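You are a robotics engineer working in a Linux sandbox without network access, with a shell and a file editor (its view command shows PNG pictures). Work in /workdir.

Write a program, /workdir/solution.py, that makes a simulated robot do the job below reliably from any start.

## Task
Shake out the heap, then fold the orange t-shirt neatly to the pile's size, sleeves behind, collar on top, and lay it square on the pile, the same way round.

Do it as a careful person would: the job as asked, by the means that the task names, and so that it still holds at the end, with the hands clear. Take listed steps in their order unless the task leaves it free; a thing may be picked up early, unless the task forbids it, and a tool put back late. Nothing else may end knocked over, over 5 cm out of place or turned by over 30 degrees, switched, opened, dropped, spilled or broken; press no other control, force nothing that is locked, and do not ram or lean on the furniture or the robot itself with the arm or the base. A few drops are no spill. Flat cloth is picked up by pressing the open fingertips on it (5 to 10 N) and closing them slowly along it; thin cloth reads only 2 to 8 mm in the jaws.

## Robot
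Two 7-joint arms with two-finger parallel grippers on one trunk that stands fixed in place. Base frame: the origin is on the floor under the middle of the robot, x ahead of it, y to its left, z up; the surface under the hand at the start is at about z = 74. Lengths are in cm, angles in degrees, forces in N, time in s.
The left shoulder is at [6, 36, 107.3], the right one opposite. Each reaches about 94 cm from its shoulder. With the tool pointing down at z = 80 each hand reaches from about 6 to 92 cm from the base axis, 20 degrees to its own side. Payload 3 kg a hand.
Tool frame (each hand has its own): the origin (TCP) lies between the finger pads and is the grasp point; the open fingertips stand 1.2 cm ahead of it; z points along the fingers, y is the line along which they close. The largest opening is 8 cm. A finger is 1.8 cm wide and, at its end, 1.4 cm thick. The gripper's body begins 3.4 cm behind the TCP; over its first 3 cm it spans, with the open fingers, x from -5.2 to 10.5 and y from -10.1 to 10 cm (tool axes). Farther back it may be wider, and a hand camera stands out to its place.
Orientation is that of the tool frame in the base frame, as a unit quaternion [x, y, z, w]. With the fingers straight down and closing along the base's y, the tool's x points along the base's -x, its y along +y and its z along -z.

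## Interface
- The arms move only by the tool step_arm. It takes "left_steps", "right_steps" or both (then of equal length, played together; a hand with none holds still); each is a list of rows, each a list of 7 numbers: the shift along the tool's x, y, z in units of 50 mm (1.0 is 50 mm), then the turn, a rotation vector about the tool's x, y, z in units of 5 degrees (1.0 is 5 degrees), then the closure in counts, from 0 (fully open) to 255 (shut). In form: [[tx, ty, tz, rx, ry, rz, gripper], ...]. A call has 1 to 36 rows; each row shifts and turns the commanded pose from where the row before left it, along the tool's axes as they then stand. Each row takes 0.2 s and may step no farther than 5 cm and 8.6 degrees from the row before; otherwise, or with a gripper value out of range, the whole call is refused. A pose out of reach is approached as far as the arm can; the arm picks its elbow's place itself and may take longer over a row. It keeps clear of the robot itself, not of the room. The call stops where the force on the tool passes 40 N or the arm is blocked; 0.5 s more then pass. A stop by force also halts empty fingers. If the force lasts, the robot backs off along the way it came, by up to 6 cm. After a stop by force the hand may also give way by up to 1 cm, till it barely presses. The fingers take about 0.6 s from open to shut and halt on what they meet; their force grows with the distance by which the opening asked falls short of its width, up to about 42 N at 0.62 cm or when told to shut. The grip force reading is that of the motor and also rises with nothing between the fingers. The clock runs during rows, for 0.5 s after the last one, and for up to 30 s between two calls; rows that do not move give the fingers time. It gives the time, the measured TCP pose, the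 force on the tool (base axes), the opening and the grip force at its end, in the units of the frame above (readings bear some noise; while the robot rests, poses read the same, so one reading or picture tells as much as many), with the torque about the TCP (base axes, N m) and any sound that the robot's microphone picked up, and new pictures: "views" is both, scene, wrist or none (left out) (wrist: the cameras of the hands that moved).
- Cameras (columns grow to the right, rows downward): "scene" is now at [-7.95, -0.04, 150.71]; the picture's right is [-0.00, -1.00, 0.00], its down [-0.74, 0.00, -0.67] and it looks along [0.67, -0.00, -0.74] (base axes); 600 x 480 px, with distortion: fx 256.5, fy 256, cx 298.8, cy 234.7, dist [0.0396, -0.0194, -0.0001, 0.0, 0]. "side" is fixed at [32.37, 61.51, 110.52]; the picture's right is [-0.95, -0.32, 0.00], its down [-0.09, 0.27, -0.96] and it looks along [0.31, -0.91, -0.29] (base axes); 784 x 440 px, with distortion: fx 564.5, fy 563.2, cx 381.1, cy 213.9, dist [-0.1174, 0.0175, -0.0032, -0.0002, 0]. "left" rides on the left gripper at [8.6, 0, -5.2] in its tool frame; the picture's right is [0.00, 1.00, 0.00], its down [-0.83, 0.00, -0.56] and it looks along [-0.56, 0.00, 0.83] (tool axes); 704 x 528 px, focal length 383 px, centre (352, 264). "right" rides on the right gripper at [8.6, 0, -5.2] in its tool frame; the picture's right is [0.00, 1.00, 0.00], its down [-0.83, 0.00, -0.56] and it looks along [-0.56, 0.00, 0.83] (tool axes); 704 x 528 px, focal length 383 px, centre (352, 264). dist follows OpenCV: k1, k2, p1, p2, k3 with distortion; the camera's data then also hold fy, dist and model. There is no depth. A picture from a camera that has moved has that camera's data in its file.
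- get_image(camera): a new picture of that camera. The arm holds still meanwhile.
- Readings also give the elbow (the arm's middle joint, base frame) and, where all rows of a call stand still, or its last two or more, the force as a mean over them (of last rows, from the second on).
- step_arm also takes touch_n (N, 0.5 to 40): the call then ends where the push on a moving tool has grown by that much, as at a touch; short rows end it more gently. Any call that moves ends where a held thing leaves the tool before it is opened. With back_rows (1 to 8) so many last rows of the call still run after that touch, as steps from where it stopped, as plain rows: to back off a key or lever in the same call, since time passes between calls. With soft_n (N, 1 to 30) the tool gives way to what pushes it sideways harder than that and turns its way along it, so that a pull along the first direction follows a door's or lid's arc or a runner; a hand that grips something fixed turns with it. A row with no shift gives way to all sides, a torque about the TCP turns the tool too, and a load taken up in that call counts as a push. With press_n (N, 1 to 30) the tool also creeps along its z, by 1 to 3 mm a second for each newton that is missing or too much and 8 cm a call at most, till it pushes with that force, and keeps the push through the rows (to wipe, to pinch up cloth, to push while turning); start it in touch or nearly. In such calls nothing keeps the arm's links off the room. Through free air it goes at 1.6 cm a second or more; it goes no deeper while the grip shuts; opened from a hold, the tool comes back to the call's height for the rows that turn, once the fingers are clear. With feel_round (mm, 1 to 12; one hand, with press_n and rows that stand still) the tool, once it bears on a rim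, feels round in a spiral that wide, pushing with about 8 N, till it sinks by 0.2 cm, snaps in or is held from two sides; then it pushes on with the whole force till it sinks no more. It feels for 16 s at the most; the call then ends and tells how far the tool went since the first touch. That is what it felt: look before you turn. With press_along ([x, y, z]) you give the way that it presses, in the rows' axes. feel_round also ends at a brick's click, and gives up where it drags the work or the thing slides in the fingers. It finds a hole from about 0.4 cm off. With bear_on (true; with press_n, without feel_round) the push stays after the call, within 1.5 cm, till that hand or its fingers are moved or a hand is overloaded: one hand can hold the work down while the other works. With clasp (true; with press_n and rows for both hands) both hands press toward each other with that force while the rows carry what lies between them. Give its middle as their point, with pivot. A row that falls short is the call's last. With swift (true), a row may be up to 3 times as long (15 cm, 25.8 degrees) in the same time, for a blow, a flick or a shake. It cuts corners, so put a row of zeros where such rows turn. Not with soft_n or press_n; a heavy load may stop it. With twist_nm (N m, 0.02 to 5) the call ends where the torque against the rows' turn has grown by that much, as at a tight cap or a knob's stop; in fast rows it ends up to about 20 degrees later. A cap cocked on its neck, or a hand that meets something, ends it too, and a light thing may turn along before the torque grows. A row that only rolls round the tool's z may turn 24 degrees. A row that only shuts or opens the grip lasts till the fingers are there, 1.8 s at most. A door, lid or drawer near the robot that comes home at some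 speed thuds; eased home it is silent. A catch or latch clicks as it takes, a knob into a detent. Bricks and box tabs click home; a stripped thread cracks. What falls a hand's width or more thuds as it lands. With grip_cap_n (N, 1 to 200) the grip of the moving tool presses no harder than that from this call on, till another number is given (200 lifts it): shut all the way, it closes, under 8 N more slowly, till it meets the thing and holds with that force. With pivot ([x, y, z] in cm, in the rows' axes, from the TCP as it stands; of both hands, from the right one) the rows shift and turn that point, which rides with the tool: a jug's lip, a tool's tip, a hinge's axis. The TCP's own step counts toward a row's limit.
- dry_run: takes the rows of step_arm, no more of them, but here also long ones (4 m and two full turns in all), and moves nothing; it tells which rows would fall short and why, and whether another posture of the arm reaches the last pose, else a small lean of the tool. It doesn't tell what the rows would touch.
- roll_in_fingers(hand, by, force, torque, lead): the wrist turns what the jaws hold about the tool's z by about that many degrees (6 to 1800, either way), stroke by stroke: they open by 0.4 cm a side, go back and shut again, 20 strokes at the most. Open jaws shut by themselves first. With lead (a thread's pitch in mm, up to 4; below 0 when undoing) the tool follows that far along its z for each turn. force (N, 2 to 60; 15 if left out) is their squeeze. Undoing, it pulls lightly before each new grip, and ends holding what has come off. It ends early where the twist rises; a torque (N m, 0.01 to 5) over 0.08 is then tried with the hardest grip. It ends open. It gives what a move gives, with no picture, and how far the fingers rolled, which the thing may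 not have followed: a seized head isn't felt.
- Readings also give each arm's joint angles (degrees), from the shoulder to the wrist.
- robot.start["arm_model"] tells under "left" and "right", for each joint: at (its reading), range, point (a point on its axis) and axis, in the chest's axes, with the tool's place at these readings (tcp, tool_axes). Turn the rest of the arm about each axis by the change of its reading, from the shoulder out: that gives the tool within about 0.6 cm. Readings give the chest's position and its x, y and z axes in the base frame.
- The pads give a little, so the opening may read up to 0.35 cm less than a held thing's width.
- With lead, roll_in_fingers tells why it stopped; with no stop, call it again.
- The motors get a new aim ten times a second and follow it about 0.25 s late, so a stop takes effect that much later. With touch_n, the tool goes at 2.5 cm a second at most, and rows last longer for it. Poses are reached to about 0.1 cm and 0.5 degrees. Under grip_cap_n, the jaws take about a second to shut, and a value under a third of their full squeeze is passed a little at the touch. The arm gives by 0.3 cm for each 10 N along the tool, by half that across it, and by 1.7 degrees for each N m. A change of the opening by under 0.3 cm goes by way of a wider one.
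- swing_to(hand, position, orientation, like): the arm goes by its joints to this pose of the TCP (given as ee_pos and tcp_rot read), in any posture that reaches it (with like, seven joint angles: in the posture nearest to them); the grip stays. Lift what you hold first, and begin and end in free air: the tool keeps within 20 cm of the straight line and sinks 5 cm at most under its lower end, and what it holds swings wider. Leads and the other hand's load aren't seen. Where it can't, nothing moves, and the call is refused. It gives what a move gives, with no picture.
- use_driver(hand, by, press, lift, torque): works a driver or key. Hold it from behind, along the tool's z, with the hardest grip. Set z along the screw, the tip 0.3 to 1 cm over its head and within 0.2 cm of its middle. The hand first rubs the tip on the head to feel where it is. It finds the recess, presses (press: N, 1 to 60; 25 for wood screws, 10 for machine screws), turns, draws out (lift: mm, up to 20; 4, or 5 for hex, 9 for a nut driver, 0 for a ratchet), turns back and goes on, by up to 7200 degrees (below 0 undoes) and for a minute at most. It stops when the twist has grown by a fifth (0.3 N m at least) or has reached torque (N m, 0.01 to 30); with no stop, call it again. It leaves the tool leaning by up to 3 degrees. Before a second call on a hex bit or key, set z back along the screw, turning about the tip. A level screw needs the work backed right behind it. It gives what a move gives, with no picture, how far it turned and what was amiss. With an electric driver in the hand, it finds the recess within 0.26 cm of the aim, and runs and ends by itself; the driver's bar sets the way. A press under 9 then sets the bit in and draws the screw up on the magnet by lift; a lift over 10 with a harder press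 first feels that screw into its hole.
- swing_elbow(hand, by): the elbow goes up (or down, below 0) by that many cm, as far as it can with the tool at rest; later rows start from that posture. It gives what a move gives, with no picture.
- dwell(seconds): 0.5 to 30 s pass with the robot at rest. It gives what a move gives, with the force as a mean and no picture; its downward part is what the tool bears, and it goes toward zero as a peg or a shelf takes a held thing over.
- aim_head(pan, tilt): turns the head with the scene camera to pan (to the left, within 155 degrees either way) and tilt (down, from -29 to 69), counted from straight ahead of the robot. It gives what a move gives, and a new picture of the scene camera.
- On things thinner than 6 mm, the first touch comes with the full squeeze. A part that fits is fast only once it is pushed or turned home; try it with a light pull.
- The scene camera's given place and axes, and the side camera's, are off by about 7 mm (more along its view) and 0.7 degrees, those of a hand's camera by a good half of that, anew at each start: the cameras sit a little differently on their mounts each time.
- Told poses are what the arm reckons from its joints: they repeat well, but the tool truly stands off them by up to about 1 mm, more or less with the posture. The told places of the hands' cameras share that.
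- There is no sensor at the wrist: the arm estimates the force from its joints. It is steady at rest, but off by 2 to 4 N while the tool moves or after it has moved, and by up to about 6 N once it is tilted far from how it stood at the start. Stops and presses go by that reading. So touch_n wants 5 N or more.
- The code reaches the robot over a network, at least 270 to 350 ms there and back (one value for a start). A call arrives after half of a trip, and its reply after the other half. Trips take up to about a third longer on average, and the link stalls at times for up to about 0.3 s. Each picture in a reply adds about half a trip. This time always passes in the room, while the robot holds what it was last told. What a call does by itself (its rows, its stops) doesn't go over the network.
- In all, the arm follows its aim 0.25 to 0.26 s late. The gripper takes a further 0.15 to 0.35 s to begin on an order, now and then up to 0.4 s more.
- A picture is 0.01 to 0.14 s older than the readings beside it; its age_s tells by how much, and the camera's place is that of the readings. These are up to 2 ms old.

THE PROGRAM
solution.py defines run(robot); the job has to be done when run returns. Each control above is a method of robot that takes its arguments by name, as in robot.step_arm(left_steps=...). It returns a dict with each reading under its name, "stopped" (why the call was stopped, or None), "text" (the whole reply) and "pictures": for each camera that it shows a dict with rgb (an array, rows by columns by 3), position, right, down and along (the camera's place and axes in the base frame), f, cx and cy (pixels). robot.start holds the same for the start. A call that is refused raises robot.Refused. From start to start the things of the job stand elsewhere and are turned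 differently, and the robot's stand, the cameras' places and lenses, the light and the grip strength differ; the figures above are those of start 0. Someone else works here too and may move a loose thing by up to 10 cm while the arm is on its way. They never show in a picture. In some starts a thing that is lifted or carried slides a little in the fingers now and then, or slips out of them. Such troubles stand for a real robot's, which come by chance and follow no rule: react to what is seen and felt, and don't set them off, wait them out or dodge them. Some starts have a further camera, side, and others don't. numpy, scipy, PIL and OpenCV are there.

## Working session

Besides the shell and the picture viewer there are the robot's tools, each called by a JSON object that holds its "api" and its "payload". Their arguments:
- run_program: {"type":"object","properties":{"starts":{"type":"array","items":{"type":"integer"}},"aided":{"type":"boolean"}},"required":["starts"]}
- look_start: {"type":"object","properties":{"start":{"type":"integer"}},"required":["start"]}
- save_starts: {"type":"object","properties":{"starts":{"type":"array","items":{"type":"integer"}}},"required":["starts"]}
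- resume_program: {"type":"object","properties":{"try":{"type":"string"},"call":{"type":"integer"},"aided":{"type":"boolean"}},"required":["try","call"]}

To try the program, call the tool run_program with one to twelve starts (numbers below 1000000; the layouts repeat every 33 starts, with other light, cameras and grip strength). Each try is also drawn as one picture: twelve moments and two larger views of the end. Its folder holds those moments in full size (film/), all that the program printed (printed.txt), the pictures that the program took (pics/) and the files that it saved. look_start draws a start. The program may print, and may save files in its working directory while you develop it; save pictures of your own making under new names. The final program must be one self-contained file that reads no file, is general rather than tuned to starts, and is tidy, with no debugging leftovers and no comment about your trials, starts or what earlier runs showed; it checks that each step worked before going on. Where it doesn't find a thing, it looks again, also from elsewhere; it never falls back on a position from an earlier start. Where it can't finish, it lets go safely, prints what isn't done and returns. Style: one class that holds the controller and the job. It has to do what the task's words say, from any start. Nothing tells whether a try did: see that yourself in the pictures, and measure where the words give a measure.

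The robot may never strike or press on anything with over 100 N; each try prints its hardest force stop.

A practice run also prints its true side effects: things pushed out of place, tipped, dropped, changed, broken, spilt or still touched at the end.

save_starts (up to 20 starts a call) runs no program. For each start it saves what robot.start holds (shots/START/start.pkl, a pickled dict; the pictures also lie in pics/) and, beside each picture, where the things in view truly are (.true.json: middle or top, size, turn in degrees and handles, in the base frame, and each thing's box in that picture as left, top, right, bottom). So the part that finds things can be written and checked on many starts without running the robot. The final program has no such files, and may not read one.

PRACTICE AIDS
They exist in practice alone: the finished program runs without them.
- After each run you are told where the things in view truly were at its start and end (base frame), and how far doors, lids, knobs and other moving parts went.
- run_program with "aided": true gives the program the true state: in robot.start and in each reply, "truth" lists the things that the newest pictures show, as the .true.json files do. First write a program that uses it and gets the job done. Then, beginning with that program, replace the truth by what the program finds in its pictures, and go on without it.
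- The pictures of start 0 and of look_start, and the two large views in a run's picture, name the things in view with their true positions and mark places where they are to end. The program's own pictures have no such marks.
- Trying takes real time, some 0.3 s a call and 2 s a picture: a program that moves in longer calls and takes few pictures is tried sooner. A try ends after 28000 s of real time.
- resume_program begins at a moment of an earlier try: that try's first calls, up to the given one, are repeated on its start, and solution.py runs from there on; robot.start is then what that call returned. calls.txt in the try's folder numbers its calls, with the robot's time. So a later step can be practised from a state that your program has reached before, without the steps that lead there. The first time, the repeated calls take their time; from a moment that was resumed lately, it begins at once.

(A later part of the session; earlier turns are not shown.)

```bash
cd /workdir && cat -n dev/main.py | sed -n 450,900p
```

```text
   450	        """Presses the fingertips on the cloth and closes them along it, till they squeeze."""
   451	        for _ in range(3):
   452	            with suppress(RuntimeError):
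   453	                self.move({hand: dict(by=(0, 0, -0.02), rows=3) for hand in hands},
   454	                          {hand: dict(by=(0, 0, -0.06), opening=0, rows=2) for hand in hands}, press_n=7)
   455	                break
   456	        self.move({hand: dict(by=(0, 0, 0.2), rows=2) for hand in hands},
   457	                  {hand: dict(rows=2) for hand in hands})
   458	        stalled = [hand for hand in hands if self.readings[hand + "_gripper_force"] < 17]
   459	        if stalled:
   460	            self.move({hand: dict(opening=self.readings[hand + "_finger_gap"] + 0.1) for hand in stalled},
   461	                      {hand: dict(opening=0) for hand in stalled}, {hand: dict(rows=2) for hand in stalled})
   462	        self.check_hold(hands)
   463	
   464	    def holds(self, hand):
   465	        return 0.08 < self.readings[hand + "_finger_gap"] and self.readings[hand + "_gripper_force"] > 5
   466	
   467	    def check_hold(self, hands):
   468	        if not all(map(self.holds, hands)):
   469	            raise RuntimeError("the cloth is not in the fingers")
   470	
   471	    def let_go(self, hands, away=(0, 0)):
   472	        """Opens the fingers, strokes the pinched edge flat along `away` and rises."""
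   473	        stroke, rise, aside = {}, {}, {}
   474	        for hand in hands:
   475	            pose = self.pose(hand)
   476	            end = pose[:2] + np.multiply(away, 4.5)
   477	            stroke[hand], rise[hand] = (spot(hand, end, pose[2] + up, pose[4:6], rows=4) for up in (0.3, 7))
   478	            apart = 10 * np.sign(SHOULDER[hand][1]) * (len(hands) - 1)
   479	            aside[hand] = spot(hand, np.array([np.clip(pose[0], 51, 66), pose[1] + apart]),
   480	                               max(pose[2] + 7, TABLE_Z + 18))
   481	        self.move({hand: dict(opening=2.0) for hand in hands}, {hand: dict(rows=2) for hand in hands},
   482	                  stroke, rise, aside)
   483	
   484	    def shake(self, hands):
   485	        stroke = np.array([-7, 0, -7])
   486	        strokes = [{hand: dict(by=way * stroke) for hand in hands} for way in (1, 0, -1, 0)]
   487	        self.move(*strokes * 2, pace=12, swift=True)
   488	        self.check_hold(hands)
   489	
   490	    def span(self):
   491	        return float(np.linalg.norm(self.pose("left")[:2] - self.pose("right")[:2]))
   492	
   493	    def abreast(self, middle, z, span, lean=(0, 0), share=1.0):
   494	        """A leg that carries the hands, `span` apart, that share of the way to side by side."""
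   495	        poses = [self.pose(hand) for hand in HANDS]
   496	        line = nearest_turn(heading(poses[0] - poses[1]), 90, 360)
   497	        turn = share * (90 - line)
   498	        middle = np.multiply(share, middle) + (1 - share) * (poses[0] + poses[1])[:2] / 2
   499	        return {hand: spot(hand, middle + side * span * direction(line + turn), z, lean, yaw=pose[3] + turn)
   500	                for hand, pose, side in zip(HANDS, poses, (0.5, -0.5))}
   501	
   502	    def lift(self, drop):
   503	        """Raises what both hands hold till it hangs free, `drop` long, before the robot."""
   504	        self.move({hand: dict(by=(0, 0, 6)) for hand in HANDS},
   505	                  *[self.abreast((58, self.work_y), TABLE_Z + (drop + 9) * share ** 0.5, self.span(), share=share)
   506	                    for share in (0.25, 0.5, 0.75, 1)])
   507	        self.check_hold(HANDS)
   508	
   509	    def lay_down(self, drop, span, slant=0):
   510	        """Draws what hangs from both hands out towards the robot. Gives the places where they let go.
   511	
   512	        The fingers lean forward, which keeps the wrists away from the shelf over the table's back.
   513	        """
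   514	        y = self.work_y - slant
   515	        sideways = abs(y) + SHOULDER["left"][1] - span / 2
   516	        far = min(self.near_x + 42, SHOULDER["left"][0] + np.sqrt(88 ** 2 - sideways ** 2))
   517	        self.move(self.abreast((far, y), TABLE_Z + drop + 2, span, (20, 0)),
   518	                  self.abreast((far - 8, y), TABLE_Z + drop - 4, span, (16, 0)),
   519	                  self.abreast((self.near_x, self.work_y), TABLE_Z + 2.6, span, (16, 0)))
   520	        self.check_hold(HANDS)
   521	        places = {hand: self.pose(hand)[:2] for hand in HANDS}
   522	        self.let_go(HANDS, (-1, 0))
   523	        return places
   524	
   525	    # Looking
   526	
   527	    def picture_from(self, hand, at, turn=0):
   528	        """A picture from a hand's camera, looking straight down on a point."""
   529	        yaw = VIEW_YAW[hand] + turn
   530	        side = direction(yaw + 180)
   531	        self.park("right" if hand == "left" else "left")
   532	        if self.opening[hand] < 8:
   533	            self.move({hand: dict(opening=8.0)})
   534	        self.swing(hand, at - 4.2 * side, TABLE_Z + 44, yaw, CAMERA_PITCH * side)
   535	        picture = self.robot.get_image(camera=hand)["pictures"][hand]
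   536	        return {**picture, "position": picture["position"] - np.r_[self.camera_error[hand], 0]}
   537	
   538	    def cloth_in(self, picture, z, without_pile=False):
   539	        """The patches of cloth that a picture shows on the table."""
   540	        image = top_view(picture, z)
   541	        cloth, pale = cloth_masks(image)
   542	        allowed = cv2.rectangle(np.zeros_like(cloth), *to_pixels(self.table).astype(int).tolist(), 1, -1)
   543	        if without_pile:
   544	            box = cv2.boxPoints((self.pile.centre, (self.pile.length + 5, self.pile.width + 5),
   545	                                 heading(self.pile.axis)))
   546	            eye = picture["position"]
   547	            top = eye[:2] + (box - eye[:2]) * (eye[2] - z) / (eye[2] - self.pile_z)
   548	            cv2.fillConvexPoly(allowed, cv2.convexHull(to_pixels([*box, *top]).astype(np.int32)), 0)
   549	        found = patches(cloth & allowed, 60)
   550	        for patch in found:
   551	            patch.image = image
   552	            patch.face_up = np.count_nonzero(pale & patch.mask) > 6 * SCALE ** 2
   553	        return found
   554	
   555	    def patch_at(self, picture, at, z):
   556	        found = self.cloth_in(picture, z)
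   557	        if not found:
   558	            raise RuntimeError("no cloth is in view")
   559	        return min(found, key=lambda patch: np.linalg.norm(patch.centre - at))
   560	
   561	    def calibrate(self, hand, over, cloth, turn):
   562	        """Finds a camera's mounting error: it turns with the camera, while the cloth stays."""
   563	        turned, plain = (self.patch_at(self.picture_from(hand, over, angle), cloth,
   564	                                       TABLE_Z).centre for angle in (turn, 0))
   565	        rotation = np.array([direction(turn), direction(turn + 90)]).T
   566	        error = np.linalg.solve(np.eye(2) - rotation, plain - turned)
   567	        if np.linalg.norm(error) < 2:
   568	            self.camera_error[hand] = self.camera_error[hand] + error
   569	
   570	    def survey(self):
   571	        """Finds the table, the heap and the pile, and feels how high the pile is."""
   572	        picture = self.robot.get_image(camera="scene")["pictures"]["scene"]
   573	        for pan in (0, -20, 20, 0):
   574	            self.table = table_bounds(top_view(picture, TABLE_Z))
   575	            found = [frame_of(patch, 0) for patch in self.cloth_in(picture, TABLE_Z + 3)[:2]]
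   576	            if len(found) == 2:
   577	                break
   578	            self.move({hand: spot(hand, SHOULDER[hand][:2] + (40, 0), TABLE_Z + 45) for hand in HANDS})
   579	            picture = self.robot.aim_head(pan=pan, tilt=48)["pictures"]["scene"]
   580	        else:
   581	            raise RuntimeError("the heap and the pile are not in view")
   582	        heap, self.pile = sorted(found, key=lambda frame: frame.fill)
   583	        self.near_x = max(self.table[0, 0] + 8, 40)
   584	        self.calibrate("right", self.pile.centre, self.pile.centre, -60)
   585	        self.move({"right": dict(at=self.pile.centre, z=TABLE_Z + 10, lean=(0, 0), opening=3.0)})
   586	        self.move({"right": dict(z=TABLE_Z + 2)}, pace=0.4, touch_n=6)
   587	        self.pile_z = self.pose("right")[2] - FINGERTIP
   588	        self.move({"right": dict(by=(0, 0, 4))})
   589	        self.find_pile()
   590	        self.calibrate("left", np.array([56, max(heap.centre[1], 5)]), heap.centre, -90)
   591	
   592	    def view_pile(self, z):
   593	        return self.patch_at(self.picture_from("right", self.pile.centre), self.pile.centre, z)
   594	
   595	    def find_pile(self):
   596	        """Measures the pile; its axis points towards the collar."""
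   597	        patch = self.view_pile(self.pile_z - 1.5)
   598	        frames = [frame_of(patch, near) for near in (0, 90, 180, 270)]
   599	        self.pile = max((frame for frame in frames if frame.length >= frame.width), key=lambda frame: frame.notch)
   600	
   601	    def look(self):
   602	        """The shirt on the table beside the pile, or None."""
   603	        for shift in (-5, 15, -25):
   604	            picture = self.picture_from("left", np.array([57, np.clip(self.work_y + shift, 5, 36)]))
   605	            for shirt in self.cloth_in(picture, TABLE_Z + 0.5, without_pile=True):
   606	                if shirt.area > 150:
   607	                    return shirt
   608	        return None
   609	
   610	    # Shaking out
   611	
   612	    def draw_out(self, hand):
   613	        """Shakes the shirt out from one hand and draws it out on the table."""
   614	        start = np.array([55, self.work_y - 22])
   615	        end = start + (4, 46) if hand == "left" else np.array([50, 26])
   616	        self.move({hand: spot(hand, self.pose(hand)[:2], TABLE_Z + (26 if hand == "left" else 50))},
   617	                  {hand: spot(hand, start + (0, 12), TABLE_Z + 56)})
   618	        self.shake([hand])
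   619	        self.move({hand: spot(hand, start, TABLE_Z + 42, yaw=-25 if hand == "left" else 60)},
   620	                  {hand: spot(hand, end, TABLE_Z + 4)})
   621	        self.let_go([hand])
   622	
   623	    def lift_by_corner(self, tips):
   624	        for hand, tip in product(HANDS, tips):
   625	            yaw = nearest_turn(heading(tip.inward) + 90, easy_yaw(hand, tip.at))
   626	            if grip := grip_at(hand, tip.at + 2 * tip.inward, yaw, 90):
   627	                self.pinch({hand: grip}, clear=7)
   628	                return self.draw_out(hand)
   629	        raise RuntimeError("the shirt lies out of reach")
   630	
   631	    def fetch(self):
   632	        """Brings the shirt back from the pile, or from close by it."""
   633	        cloth = self.cloth_in(self.picture_from("right", self.pile.centre), TABLE_Z + 1, without_pile=True)
   634	        at = cloth[0].centre if cloth else self.pile.centre - 4 * self.pile.axis
   635	        self.pinch({"right": grip_at("right", at, 160, 60)}, width=6, clear=13)
   636	        self.draw_out("right")
   637	
   638	    def shake_out(self, grips, drop, slant=0):
   639	        """Stretches and shakes the shirt between two corners, and draws it out on the table."""
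   640	        self.pinch(grips)
   641	        self.lift(drop)
   642	        middle, z = (58, self.work_y), TABLE_Z + drop + 9
   643	        self.move(self.abreast(middle, z, 56), pace=1, touch_n=5)
   644	        span = self.span() - 1.5
   645	        self.move(self.abreast(middle, z, span))
   646	        self.shake(HANDS)
   647	        return self.lay_down(drop, span, slant)
   648	
   649	    def shake_by_hem(self, grips):
   650	        """Lays the shirt out from its hem, and combs the hem, which curls back, flat again."""
   651	        self.shake_out(grips, 2.25 * self.pile.width)
   652	        for hand, side in (("right", 0), ("right", -0.5), ("left", 0.5)):
   653	            end = np.array([self.near_x - 5, self.work_y + side * self.pile.width])
   654	            if comb := grip_at(hand, end, 0, 45):
   655	                self.touch({hand: dict(comb, at=end + (10, 0))}, width=8, clear=3.5)
   656	                self.move({hand: dict(by=(0, 0, 0.5))}, {hand: comb},
   657	                          {hand: spot(hand, end, TABLE_Z + 8, comb["lean"])}, pace=1.5)
   658	
   659	    def spread(self):
   660	        """Shakes the shirt out till it lies flat, hem towards the robot, and gives its measures."""
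   661	        let_go_at, seen, allowed_flaw = [], [], 2.0
   662	        for _ in range(14):
   663	            if not (shirt := self.look()):
   664	                self.fetch()
   665	                continue
   666	            hem, flat = find_hem(shirt, self.pile.width)
   667	            if flat and flat.axes[0, 0] > 0.95:
   668	                if flat.flaw < allowed_flaw:
   669	                    return flat
   670	                allowed_flaw = min(allowed_flaw + 0.4, 3.2)
   671	            tips, let_go_at = rated_corners(shirt, self.pile.width, let_go_at), []
   672	            repeats = sum(overlap(shirt.mask, mask) > 0.82 for mask in seen)
   673	            seen.append(shirt.mask)
   674	            try:
   675	                if hem and repeats < 3 and (grips := hem_grips(hem)):
   676	                    self.shake_by_hem(grips)
   677	                elif pairs := corner_pairs(tips)[repeats:]:
   678	                    for hand, at in self.shake_out(pairs[0], 1.9 * self.pile.width, slant=7).items():
   679	                        held = min(tips, key=lambda tip: np.linalg.norm(tip.at - pairs[0][hand]["at"]))
   680	                        let_go_at.append((at, held.cuff))
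   681	                else:
   682	                    tips.sort(key=lambda tip: tip.share - 0.1 * tip.seam + 0.01 * tip.at[0])
   683	                    self.lift_by_corner(tips[repeats:] + tips)
   684	            except RuntimeError as setback:
   685	                self.recover(setback)
   686	        raise RuntimeError("the shirt would not come flat")
   687	
   688	    # Folding
   689	
   690	    def fold_first_side(self, shirt, shake=False):
   691	        """Lifts the shirt by one fold line and lays it on its other face, so that this side falls on top."""
   692	        side = shirt.collar + self.pile.width / 2 - 0.1
   693	        shoulder = shirt.along[np.abs(shirt.across - side) < 0.6].max()
   694	        hem, top = shirt.origin + np.array([(2.4, side), (shoulder - 2.4, side)]) @ shirt.axes
   695	        line = heading(top - hem)
   696	        self.pinch({"left": grip_at("left", top, line - 180, 30), "right": grip_at("right", hem, line, 30)})
   697	        drop = 1.85 * self.pile.width
   698	        self.lift(drop - 4 + 4 * shake)
   699	        if shake:
   700	            self.shake(HANDS)
   701	        self.lay_down(drop, self.span() + 0.5)
   702	
   703	    def fold_second_side(self, strip):
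   704	        """Takes the hem's corner and the cuff over in a flat arch, so that the collar is in the middle."""
   705	        width = np.clip(2 * strip.collar, self.pile.width - 0.6, self.pile.width + 0.6)
   706	        cuff = np.where(strip.along > strip.length / 2, strip.across, 0).argmax()
   707	        points = np.array([(strip.along[cuff], strip.across[cuff] - 1.2), (1.7, strip.hem_width - 1)])
   708	        way = -strip.axes[1]
   709	        travel = dict(zip(HANDS, 2 * (points[:, 1] - width) - 2.7))
   710	        self.pinch(grips_at(strip.origin + points @ strip.axes, way, 45))
   711	        starts = {hand: self.pose(hand) for hand in HANDS}
   712	        self.move(*[{hand: spot(hand, start[:2] + share * travel[hand] * way,
   713	                                start[2] + 1.8 * share + np.sin(angle) * min(0.36 * travel[hand], 8),
   714	                                start[4:6] - way * 24 * angle / np.pi) for hand, start in starts.items()}
   715	                    for angle in np.linspace(0, np.pi, 9)[1:] for share in [(1 - np.cos(angle)) / 2]], pace=2.5)
   716	        self.check_hold(HANDS)
   717	        self.let_go(HANDS, way)
   718	
   719	    def fold_in_half(self, strip):
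   720	        """Lays the hem on the shoulders. The hands are close together, so the wrists lean apart."""
   721	        way, away = strip.axes
   722	        at = {"left": strip.origin + (1.2, strip.hem_width - 2.5) @ strip.axes,
   723	              "right": strip.origin + (1.2, 2.5) @ strip.axes}
   724	        yaw = {"left": heading(away) - 180, "right": heading(away)}
   725	        apart = {"left": -12 * away, "right": 17 * away}
   726	        self.pinch({hand: dict(at=at[hand], yaw=yaw[hand], lean=apart[hand] - 5 * way) for hand in HANDS})
   727	        travel = 2 * (strip.length - self.pile.length) - 9.8
   728	        pull = np.clip(at["right"][1] + travel - 25, 0, 15)
   729	        end = travel - pull
   730	        trail = {"left": 20 * way, "right": -8 * way}
   731	        self.move(*[{hand: spot(hand, at[hand] + along * way, TABLE_Z + z, apart[hand] - share * trail[hand])
   732	                     for hand in HANDS}
   733	                    for along, z, share in ((0, 8, 0), (-pull, 14, 0), (end - 18, 16, 0.5), (end - 5, 10, 1),
   734	                                            (end, 4.5, 1))], pace=2.5)
   735	        self.check_hold(HANDS)
   736	        self.let_go(HANDS, way)
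   737	
   738	    def is_folded(self, strip, length, width):
   739	        """Whether the shirt has these sizes and, once both sides are in, is a plain rectangle."""
   740	        frame = strip.frame
   741	        plain = width > self.pile.width or (frame.fill > 0.88 and frame.width < width + 2.3)
   742	        centred = length == self.pile.length or abs(strip.collar - self.pile.width / 2) < 2
   743	        errors = strip.length - length, strip.hem_width - width, strip.waist_width - width
   744	        return plain and centred and np.abs(errors).max() < 2.1
   745	
   746	    def fold_to(self, step, before, length, width, tries=1):
   747	        """Makes one fold and measures it. Tries again where the shirt has stayed as it was."""
   748	        for tries_left in reversed(range(tries)):
   749	            try:
   750	                step(before)
   751	            except RuntimeError as setback:
   752	                if not tries_left:
   753	                    raise
   754	                self.recover(setback)
   755	            if not (shirt := self.look()):
   756	                break
   757	            after = measure_strip(shirt)
   758	            if self.is_folded(after, length, width):
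   759	                return after
   760	            if not self.is_folded(after, before.length, before.hem_width):
   761	                break
   762	            before = after
   763	        raise RuntimeError("a fold came out uneven")
   764	
   765	    def fold(self, flat):
   766	        """Folds both sides onto the back and then the hem up. Gives the frame of the packet."""
   767	        sizes = flat.length, (flat.hem_width + self.pile.width) / 2
   768	        strip = self.fold_to(self.fold_first_side, flat, *sizes)
   769	        if not flat.face_up:
   770	            strip = self.fold_to(partial(self.fold_first_side, shake=True), strip, *sizes)
   771	        strip = self.fold_to(self.fold_second_side, strip, flat.length, self.pile.width, tries=3)
   772	        return self.fold_to(self.fold_in_half, strip, self.pile.length, self.pile.width, tries=3).frame
   773	
   774	    # Stacking
   775	
   776	    def lay_on_pile(self, packet):
   777	        """Hangs the packet from its fold and draws it over the pile, which turns it face up."""
   778	        self.find_pile()
   779	        way, top, drop = self.pile.axis, self.pile_z, packet.length - 4.5
   780	        grip = packet.centre - (packet.length / 2 - 4.4) * packet.axis
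   781	        end = self.pile.centre - (packet.length / 2 - 7.6) * way
   782	        yaw = nearest_turn(heading(packet.axis) - 90, 30)
   783	        self.swing("right", grip, TABLE_Z + 18, yaw, (0, 0))
   784	        self.pinch({"right": dict(at=grip, yaw=yaw, lean=(0, 0))}, width=8, clear=6)
   785	        self.move({"right": spot("right", grip, TABLE_Z + 12)},
   786	                  {"right": spot("right", grip, top + drop + 3)}, pace=2.5)
   787	        self.check_hold(["right"])
   788	        yaw = nearest_turn(yaw + heading(-way) - heading(packet.axis), easy_yaw("right", end), 360)
   789	
   790	        def over(ahead, height, lean=0):
   791	            return {"right": spot("right", end + ahead * way, top + height, lean * way, yaw=yaw)}
   792	
   793	        self.move(over(drop + 5, drop + 3), over(drop + 7, drop - 3.5), pace=3)
   794	        self.check_hold(["right"])
   795	        self.move(over(drop - 5, drop - 6), over(5, 6, 12), over(0, 4.2, 18), pace=2)
   796	        self.move({"right": dict(opening=8.0)}, {"right": dict(rows=2)})
   797	        self.move(over(-12, 3.6), over(-12, 15), pace=2)
   798	
   799	    def rub_pile(self, start, width, push, **stroke):
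   800	        """Sets the fingertips, `width` apart, on the shirt on the pile and makes a stroke with a light push."""
   801	        yaw = nearest_turn(heading(self.pile.axis), 30)
   802	        if self.pose("right")[2] > self.pile_z + 12:
   803	            self.swing("right", start, self.pile_z + 16, yaw, (0, 0))
   804	        self.touch({"right": dict(at=start, yaw=yaw, lean=(0, 0))}, width, clear=self.pile_z + 7 - TABLE_Z)
   805	        with suppress(RuntimeError):
   806	            self.move({"right": dict(stroke, by=(0, 0, -0.01), rows=6)}, {"right": dict(rows=2)},
   807	                      pace=0.4, press_n=push)
   808	        self.move({"right": dict(z=self.pile_z + 10)})
   809	
   810	    def smooth(self):
   811	        """Spreads the fingers on the shirt, which presses out the creases of the grip."""
   812	        for along, width, push in ((5.5, 2.5, 3), (4, 4, 3), (-7.5, 5, 8)):
   813	            self.rub_pile(self.pile.centre + along * self.pile.axis, width, push, opening=8.0)
   814	
   815	    def square_up(self):
   816	        """Slides the shirt under the fingertips till none of its edges overhangs the pile."""
   817	        pile = self.pile
   818	        axes = np.array([pile.axis, left_of(pile.axis)])
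   819	        for allowed in (1.3, 1.4, 1.5, None):
   820	            patch = self.view_pile(self.pile_z + 1.5)
   821	            low, high = np.percentile((patch.outline - pile.centre) @ axes.T, [1, 99], axis=0)
   822	            overhang = np.max(np.array([-low, high]) - (pile.length / 2, pile.width / 2))
   823	            if patch.face_up and overhang < (allowed or 2.0):
   824	                return
   825	            if not (allowed and patch.face_up and overhang < 7):
   826	                raise RuntimeError("the shirt does not lie square on the pile")
   827	            slide = -(0.65 * (low + high) + 1.1 * unit(low + high)) @ axes
   828	            self.rub_pile(pile.centre - slide, 8, 7, at=pile.centre)
   829	
   830	    # The job
   831	
   832	    def recover(self, setback):
   833	        """Puts down on the table whatever is still held, and takes the hands up."""
   834	        print("Setback:", setback)
   835	        holding = [hand for hand in HANDS if self.opening[hand] == 0 and self.readings[hand + "_finger_gap"] > 0.08]
   836	        if holding:
   837	            poses = {hand: self.pose(hand) for hand in holding}
   838	            shift = (self.near_x + 10, self.work_y) - np.mean(list(poses.values()), axis=0)[:2]
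   839	            if max(pose[2] for pose in poses.values()) > TABLE_Z + 8:
   840	                with suppress(RuntimeError):
   841	                    self.move(*[{hand: spot(hand, pose[:2] + shift, z or pose[2]) for hand, pose in poses.items()}
   842	                                for z in (None, TABLE_Z + 8)])
   843	        for hand in HANDS[::-1]:
   844	            with suppress(RuntimeError):
   845	                self.let_go([hand])
   846	
   847	    def run(self):
   848	        surveyed, undone = False, "the shirt is not shaken out, folded or on the pile"
   849	        for _ in range(5):
   850	            try:
   851	                if not surveyed:
   852	                    self.survey()
   853	                    surveyed = True
   854	                flat = self.spread()
   855	                undone = "the shirt is not folded neatly, nor on the pile"
   856	                packet = self.fold(flat)
   857	                undone = "the folded shirt does not lie neatly on the pile"
   858	                self.lay_on_pile(packet)
   859	                self.smooth()
   860	                self.square_up()
   861	                return
   862	            except (RuntimeError, self.robot.Refused) as setback:
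   863	                self.recover(setback)
   864	        print("Not done:", undone)
   865	
   866	
   867	def run(robot):
   868	    ShirtFolder(robot).run()
```

```bash
cd /workdir && cat dev/dbg.py; cat dev/mk.sh; cat tmp/ed.py; cat tmp/mk.sh; cat tmp/sum.sh; ls; ls tmp; ls tries 2>/dev/null | tail -30
```

```text
# ---------------------------------------------------------------- development wrapper
import re, time, traceback, inspect, pickle
T0 = time.time(); LIMIT = 1000
def log(*a):
    with open("log.txt", "a") as f: f.write(" ".join(map(str, a)) + "\n")
def brief(v):
    if isinstance(v, SimpleNamespace): return {k: brief(x) for k, x in vars(v).items() if np.size(x) < 5 and not isinstance(x, SimpleNamespace)}
    if isinstance(v, (tuple, list)): return [brief(x) for x in v]
    if isinstance(v, dict): return {k: brief(x) for k, x in v.items()}
    try: return np.round(np.asarray(v, float), 2).tolist() if v is not None else None
    except Exception: return str(v)
class Spy:
    def __init__(s, robot): s.r = robot; s.start = robot.start; s.Refused = robot.Refused; s.n = 0
    def __getattr__(s, name):
        def call(**kw):
            try: r = getattr(s.r, name)(**kw)
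            except s.Refused as e: log("REFUSED", name, e); raise
            s.n += 1
            who = [f.function for f in inspect.stack(0)[1:7] if f.function not in ("move", "wrapped", "pre", "<genexpr>")][0]
            if "time" in r:
                log(f"#{s.n} [{time.time()-T0:.0f}s t={r['time']}] {who}", *[f"| {h[0]} {np.round(r[h+'_ee_pos'],1).tolist()} F{np.round(r[h+'_force']).astype(int).tolist()} g{r[h+'_finger_gap']}/{r[h+'_gripper_force']:.0f} e{np.round(r[h+'_elbow']).astype(int).tolist()}" for h in HANDS if h + "_steps" in kw or kw.get("hand") == h], "STOP " + str(r["stopped"])[11:80] if r["stopped"] else "")
                s.text = r["text"]
                for l in s.text.split("\n"):
                    if l and not re.match(r"time|left_|right_|\w+ joints allow|chest|head pan|stops so far|stopped in row", l): log("    NOTE", l[:200])
                if r["time"] > LIMIT + s.start["time"]: raise TimeoutError("sim limit")
            else: log(f"#{s.n} {name} {kw}")
            t = r.get("truth") if r.get("pictures") else None
            for x in (t.get("things") if isinstance(t, dict) else t) or []:
                if "own_corners" in x: log("      truth", {k: v for k, v in x.items() if k in ("own_corners", "lies_open", "neck", "top_z")})
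            return r
        return call
def traced(name):
    f = getattr(ShirtFolder, name)
    def wrapped(self, *a, **k):
        if name in ("pinch", "recover"): log("  >", name, brief(a), k)
        if name == "recover": log("    at", [f.name for f in traceback.extract_tb(a[0].__traceback__) if f.name not in ("wrapped", "pre")], "|", [l[:260] for l in self.robot.text.split("\n") if "short" in l])
        r = f(self, *a, **k)
        if name == "view_pile": log("  = top", brief(frame_of(r, heading(self.pile.axis))))
        if name in ("survey", "find_pile"): log("  state", brief({k: v for k, v in vars(self).items() if k in ("pile", "pile_z", "camera_error", "table", "near_x", "work_y")}))
        if name in ("look", "view_pile") and r is not None:
            c = (self.near_x + 20, self.work_y) if name == "look" else self.pile.centre
            im = r.image.copy(); cv2.polylines(im, [to_pixels(r.outline).round().astype(np.int32)], True, (0, 0, 255), 1)
            self._v = (f"v{self.robot.n:03d}{name[0]}.jpg", im, to_pixels(c).astype(int)); draw(self, [])
        return r
    def pre(self, *a, **k):
        if name == "pinch" and hasattr(self, "_v") and a[0]: draw(self, [(g["at"], g["yaw"]) for g in a[0].values() if g])
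        return wrapped(self, *a, **k)
    setattr(ShirtFolder, name, pre)
def draw(self, grips):
    f, im, c = self._v
    for at, yaw in grips:
        cv2.line(im, *[tuple(to_pixels(at + s * direction(yaw + 90)).round().astype(int).tolist()) for s in (-2, 2)], (255, 0, 255), 2)
    cv2.imwrite(f, cv2.getRectSubPix(im, (460, 420), (float(c[0]), float(c[1])))[..., ::-1], [1, 92])
for n in ("survey", "find_pile", "view_pile", "look", "pinch", "recover"): traced(n)
def gtrace(name):
    f = globals()[name]
    def g(*a):
        r = f(*a)
        if name == "find_hem": log("  = area %.0f" % a[0].area, "hem", bool(r[0]), brief(r[1]))
        else: log("  = strip", {k: brief(getattr(r, k)) for k in ("origin", "length", "collar", "hem_width")}, brief(r.frame))
        return r
    globals()[name] = g
for n in ("find_hem", "measure_strip"): gtrace(n)
def print(*a):
    import builtins
    if not a[0].startswith("Setback"): builtins.print(*a)
def start_no(robot):
    return KEYS.get(str(np.round(robot.start["left_ee_pos"], 1).tolist()), -1)
def run(robot):
    try:
        log("start", start_no(robot)); experiment(Spy(robot), start_no(robot))
    except Exception as e:
        log(traceback.format_exc()); print("EXC", repr(e)[:150])
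def experiment(robot, no): ShirtFolder(robot).run()
#!/bin/bash
# mk.sh [experiment file]: builds the debug solution.py and runs it on the mock
cd /workdir
python3 - > dev/keys.py <<'P'
import pickle,glob,numpy as np
print("KEYS =",{str(np.round(pickle.load(open(f,'rb'))['left_ee_pos'],1).tolist()):int(f.split('/')[1]) for f in glob.glob('shots/*/start.pkl')})
P
cat dev/main.py dev/dbg.py dev/keys.py $1 > solution.py
import re
F='/workdir/dev/main.py'
class Ed:
    def __enter__(s): s.t=open(F).read(); return s
    def __exit__(s,e,*a):
        if not e: open(F,'w').write(s.t)
    def rep(s,a,b):
        assert s.t.count(a)==1,(s.t.count(a),a); s.t=s.t.replace(a,b)
    def fn(s,name,new):
        m=re.search(r'^( *)def %s\('%name,s.t,re.M); ind=m.group(1)
        e=re.compile(r'\n\n+(?= {0,%d}\S)'%len(ind)).search(s.t,m.end()); e=e.start() if e else len(s.t)
        s.t=s.t[:m.start()]+new.strip('\n')+s.t[e:] if new.strip() else s.t[:m.start()]+s.t[e:].lstrip('\n')
#!/bin/bash
cd /workdir/tmp; for s in ${@:-13 21 19}; do timeout 190 python3 mock.py $s | head -8; grep -vE "^#" mock/log.txt | cut -c1-150 | grep -E "recover| at |Error" | head -4; grep -E "^#.*t=" mock/log.txt | tail -1 | cut -c1-60; done
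#!/bin/bash
# sum.sh RUN: setbacks of each start
for d in $(ls -d /workdir/runs/$1_start* | sort -V); do echo "== ${d##*start}: $(grep -c 'get_image.*left' $d/log.txt) looks"; grep -A1 "> recover" $d/log.txt | grep -v '^--' | paste - - | sed -E "s/  > recover //; s/\{\}\s+at//; s/stopped in row [0-9]+//; s/\(the readings.*one'//; s/'//g" | cut -c1-${2:-230}; grep -E "^[A-Za-z]*Error" $d/log.txt; done
dev
pics
runs
shots
solution.py
start0
tmp
S.pk
a.png
b.png
cor.py
ds.py
ds027.pkl
ds028.pkl
dsl.py
e1.py
e2.py
e3.py
e4.py
e5.py
ed.py
elb.py
fin.py
fs.py
g.py
g2.py
geo.py
kin.py
log.txt
m.png
m.py
m12.png
m13.png
mk.sh
mock
mock.py
ms.sh
off.py
ov.png
ov.py
rows.pk
show.sh
sum.sh
t1.py
t10.py
t11.py
t12.py
t13.py
t14.py
t2.py
t3.py
t4.py
t5.py
t6.py
t7.py
t8.py
t9.py
tab.json
tab.py
```

```bash
cd /workdir && ls runs | tail -30; ls runs/031_start53 | head -60; cat tmp/fin.py; cat tmp/off.py; cat tmp/geo.py; cat tmp/fs.py
```

```text
028_start13
028_start2
028_start21
028_start24
028_start3
028_start5
028_start6
028_start7
028_start8
029_start21
029_start6
029_start7
030_start1
030_start11
030_start12
030_start20
030_start6
030_start8
031_start39
031_start42
031_start43
031_start45
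031_start47
031_start49
031_start51
031_start53
031_start55
031_start56
031_start58
031_start60
calls.txt
film
film.png
log.txt
pics
printed.txt
solution.py
v012v.jpg
v019l.jpg
v030l.jpg
v045l.jpg
v061l.jpg
v085l.jpg
v096l.jpg
v109l.jpg
v120l.jpg
v133l.jpg
v137v.jpg
v162v.jpg
v169v.jpg
v176v.jpg
v201l.jpg
import sys,cv2,glob,numpy as np
# fin.py RUN [starts]: strip, packet, first and last view on the pile
rows=[]
for s in sys.argv[2:] or sorted([d.split('start')[1] for d in glob.glob(f'/workdir/runs/{sys.argv[1]}_start*')],key=int):
    d=f'/workdir/runs/{sys.argv[1]}_start{s}'; V=sorted(glob.glob(d+'/v*v.jpg')); L=[f for f in sorted(glob.glob(d+'/v*l.jpg')) if f<V[-1]]
    if not L: continue
    V=[f for f in V if f>L[-1]]
    if len(V)<2: continue
    r=[]
    for f,w in((L[-2],340),(L[-1],200)):
        im=cv2.imread(f); m=(im[...,2]>1.7*im[...,0].astype(float))&(im[...,2]>im[...,1]); c=np.median(np.argwhere(m),0); r.append(cv2.getRectSubPix(im,(w,210),(c[1],c[0])))
    r+=[cv2.imread(f)[105:315,130:330] for f in (V[1],V[-1])]
    r=np.hstack(r); cv2.putText(r,s,(2,14),0,.5,(255,255,255),1); rows.append(r)
if len(rows)%2: rows.append(rows[0]*0)
cv2.imwrite('/workdir/tmp/m.png',np.vstack([np.hstack(rows[i:i+2]) for i in range(0,len(rows),2)]))
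# off.py RUN: offsets of the shirt on the pile at each view
import sys,glob,re,ast,numpy as np
for d in sorted(glob.glob(f'/workdir/runs/{sys.argv[1]}_start*'),key=lambda d:int(d.split('start')[1])):
    L=open(d+'/log.txt').read().split('FETCH')[0]
    if '] rub_pile' not in L: continue
    a,b=L.rsplit('  state ',1); p=ast.literal_eval(b.split('\n')[0])['pile']; ax=np.array(p['axis']); A=np.array([ax,[-ax[1],ax[0]]])
    pk=ast.literal_eval(re.findall(r"= strip \{.*?\} (.*)",a)[-1])
    s='%3s ax %3.0f packet %.1f x %.1f'%(d.split('start')[1],np.degrees(np.arctan2(ax[1],ax[0])),pk['length'],pk['width'])
    for z,t in re.findall(r"(?:truth \{'top_z': ([\d.]+).*\n)?  = top (.*)",b):
        t=ast.literal_eval(t); o=A@(np.array(t['centre'])-p['centre'])
        s+=' | off %4.1f %4.1f %4.1fx%.1f r%3.0f z%s'%(*o,t['length'],t['width'],np.degrees(np.arcsin(A[1]@t['axis'])),z)
    print(s)
import numpy as np,cv2,json,pickle
def project(p,P):
    P=np.asarray(P,float)-np.asarray(p['position'])
    z=P@np.asarray(p['along']); x=P@np.asarray(p['right'])/z; y=P@np.asarray(p['down'])/z
    if 'dist' in p:
        k1,k2,p1,p2,k3=p['dist']; r=np.minimum(x*x+y*y,3); s=1+k1*r+k2*r*r+k3*r**3
        x,y=x*s+2*p1*x*y+p2*(r+2*x*x),y*s+p1*(r+2*y*y)+2*p2*x*y
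    u=np.stack([p['f']*x+p['cx'],p.get('fy',p['f'])*y+p['cy']],-1)
    u[z<=0]=-1e4
    return u
def top(p,z=74,x=(20,110),y=(-80,80),s=6):
    X,Y=np.meshgrid(x[1]-np.arange(int((x[1]-x[0])*s))/s,y[1]-np.arange(int((y[1]-y[0])*s))/s,indexing='ij')
    u=project(p,np.stack([X,Y,0*X+z],-1)).astype(np.float32)
    return cv2.remap(p['rgb'],u[...,0],u[...,1],cv2.INTER_CUBIC)
def load(f):
    p=json.load(open(f.replace('.png','.json'))); p['rgb']=cv2.imread(f)[...,::-1].copy(); return p
def save(f,im): cv2.imwrite(f,im[...,::-1] if im.ndim==3 else im)
def look_pic(r,s,c):
    import glob
    vs=[int(f.split('/')[-1][1:4]) for f in sorted(glob.glob(f'/workdir/runs/{r}_start{s}/v*l.jpg'))]
    L=sorted(glob.glob(f'/workdir/runs/{r}_start{s}/pics/*_left.png'))
    return load(L[len(L)-len(vs)+vs.index(int(c))])
# fs.py RUNS: each fold with its gaps and measures
import sys,glob,re,ast,numpy as np
sys.path[:0]=['/workdir/dev','/workdir/tmp']
from geo import *
from main import *
for r in sys.argv[1:]:
  for d in sorted(glob.glob(f'/workdir/runs/{r}_start*'),key=lambda d:int(d.split('start')[1])):
    s=d.split('start')[1]; L=open(d+'/log.txt').read(); st=ast.literal_eval(re.findall(r'  state (.*)',L)[1])
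    f=ShirtFolder(SimpleNamespace(start={})); f.table=np.array(st['table']); f.pile=SimpleNamespace(**{k:np.array(v) if isinstance(v,list) else v for k,v in st['pile'].items()}); f.pile_z=st['pile_z']
    o='%s p%.1fx%.1f'%(s,f.pile.length,f.pile.width); flat=''
    for l in L.split('\n'):
        if m:=re.match(r"#(\d+) get_image \{'camera': 'left'",l): c=m[1]
        if m:=re.search(r'\] (lift|fold_second_side|fold_in_half) ',l): k=m[1]; g=','.join(x[1:] for x in re.findall(r' g([\d.]+)/',l))
        if '= area' in l and 'flaw' in l: t=ast.literal_eval(l[l.index('{'):]); flat='\n   F%.1fx%.1f u%d'%(t['length'],t['hem_width'],t['face_up'])
        if '= strip' in l:
            p=f.cloth_in(look_pic(r,s,c),74.5,True)[0]; t=measure_strip(p); w=lambda a:np.ptp(t.across[np.abs(t.along-a)<1])
            o+=flat; flat=''
            o+={'lift':' | g%s l%.1f c%.1f h%.1f w%.1f u%d'%(g,t.length,t.collar,t.hem_width,t.waist_width,p.face_up),'fold_second_side':' | S c%.1f %.1f %.1f %.1f'%(t.collar,w(3),w(t.length/2),w(t.length-7)),'fold_in_half':' | H %.1f %.1f'%(t.length,t.frame.width)}[k]
    print(o.replace('\n  ','',1))
```

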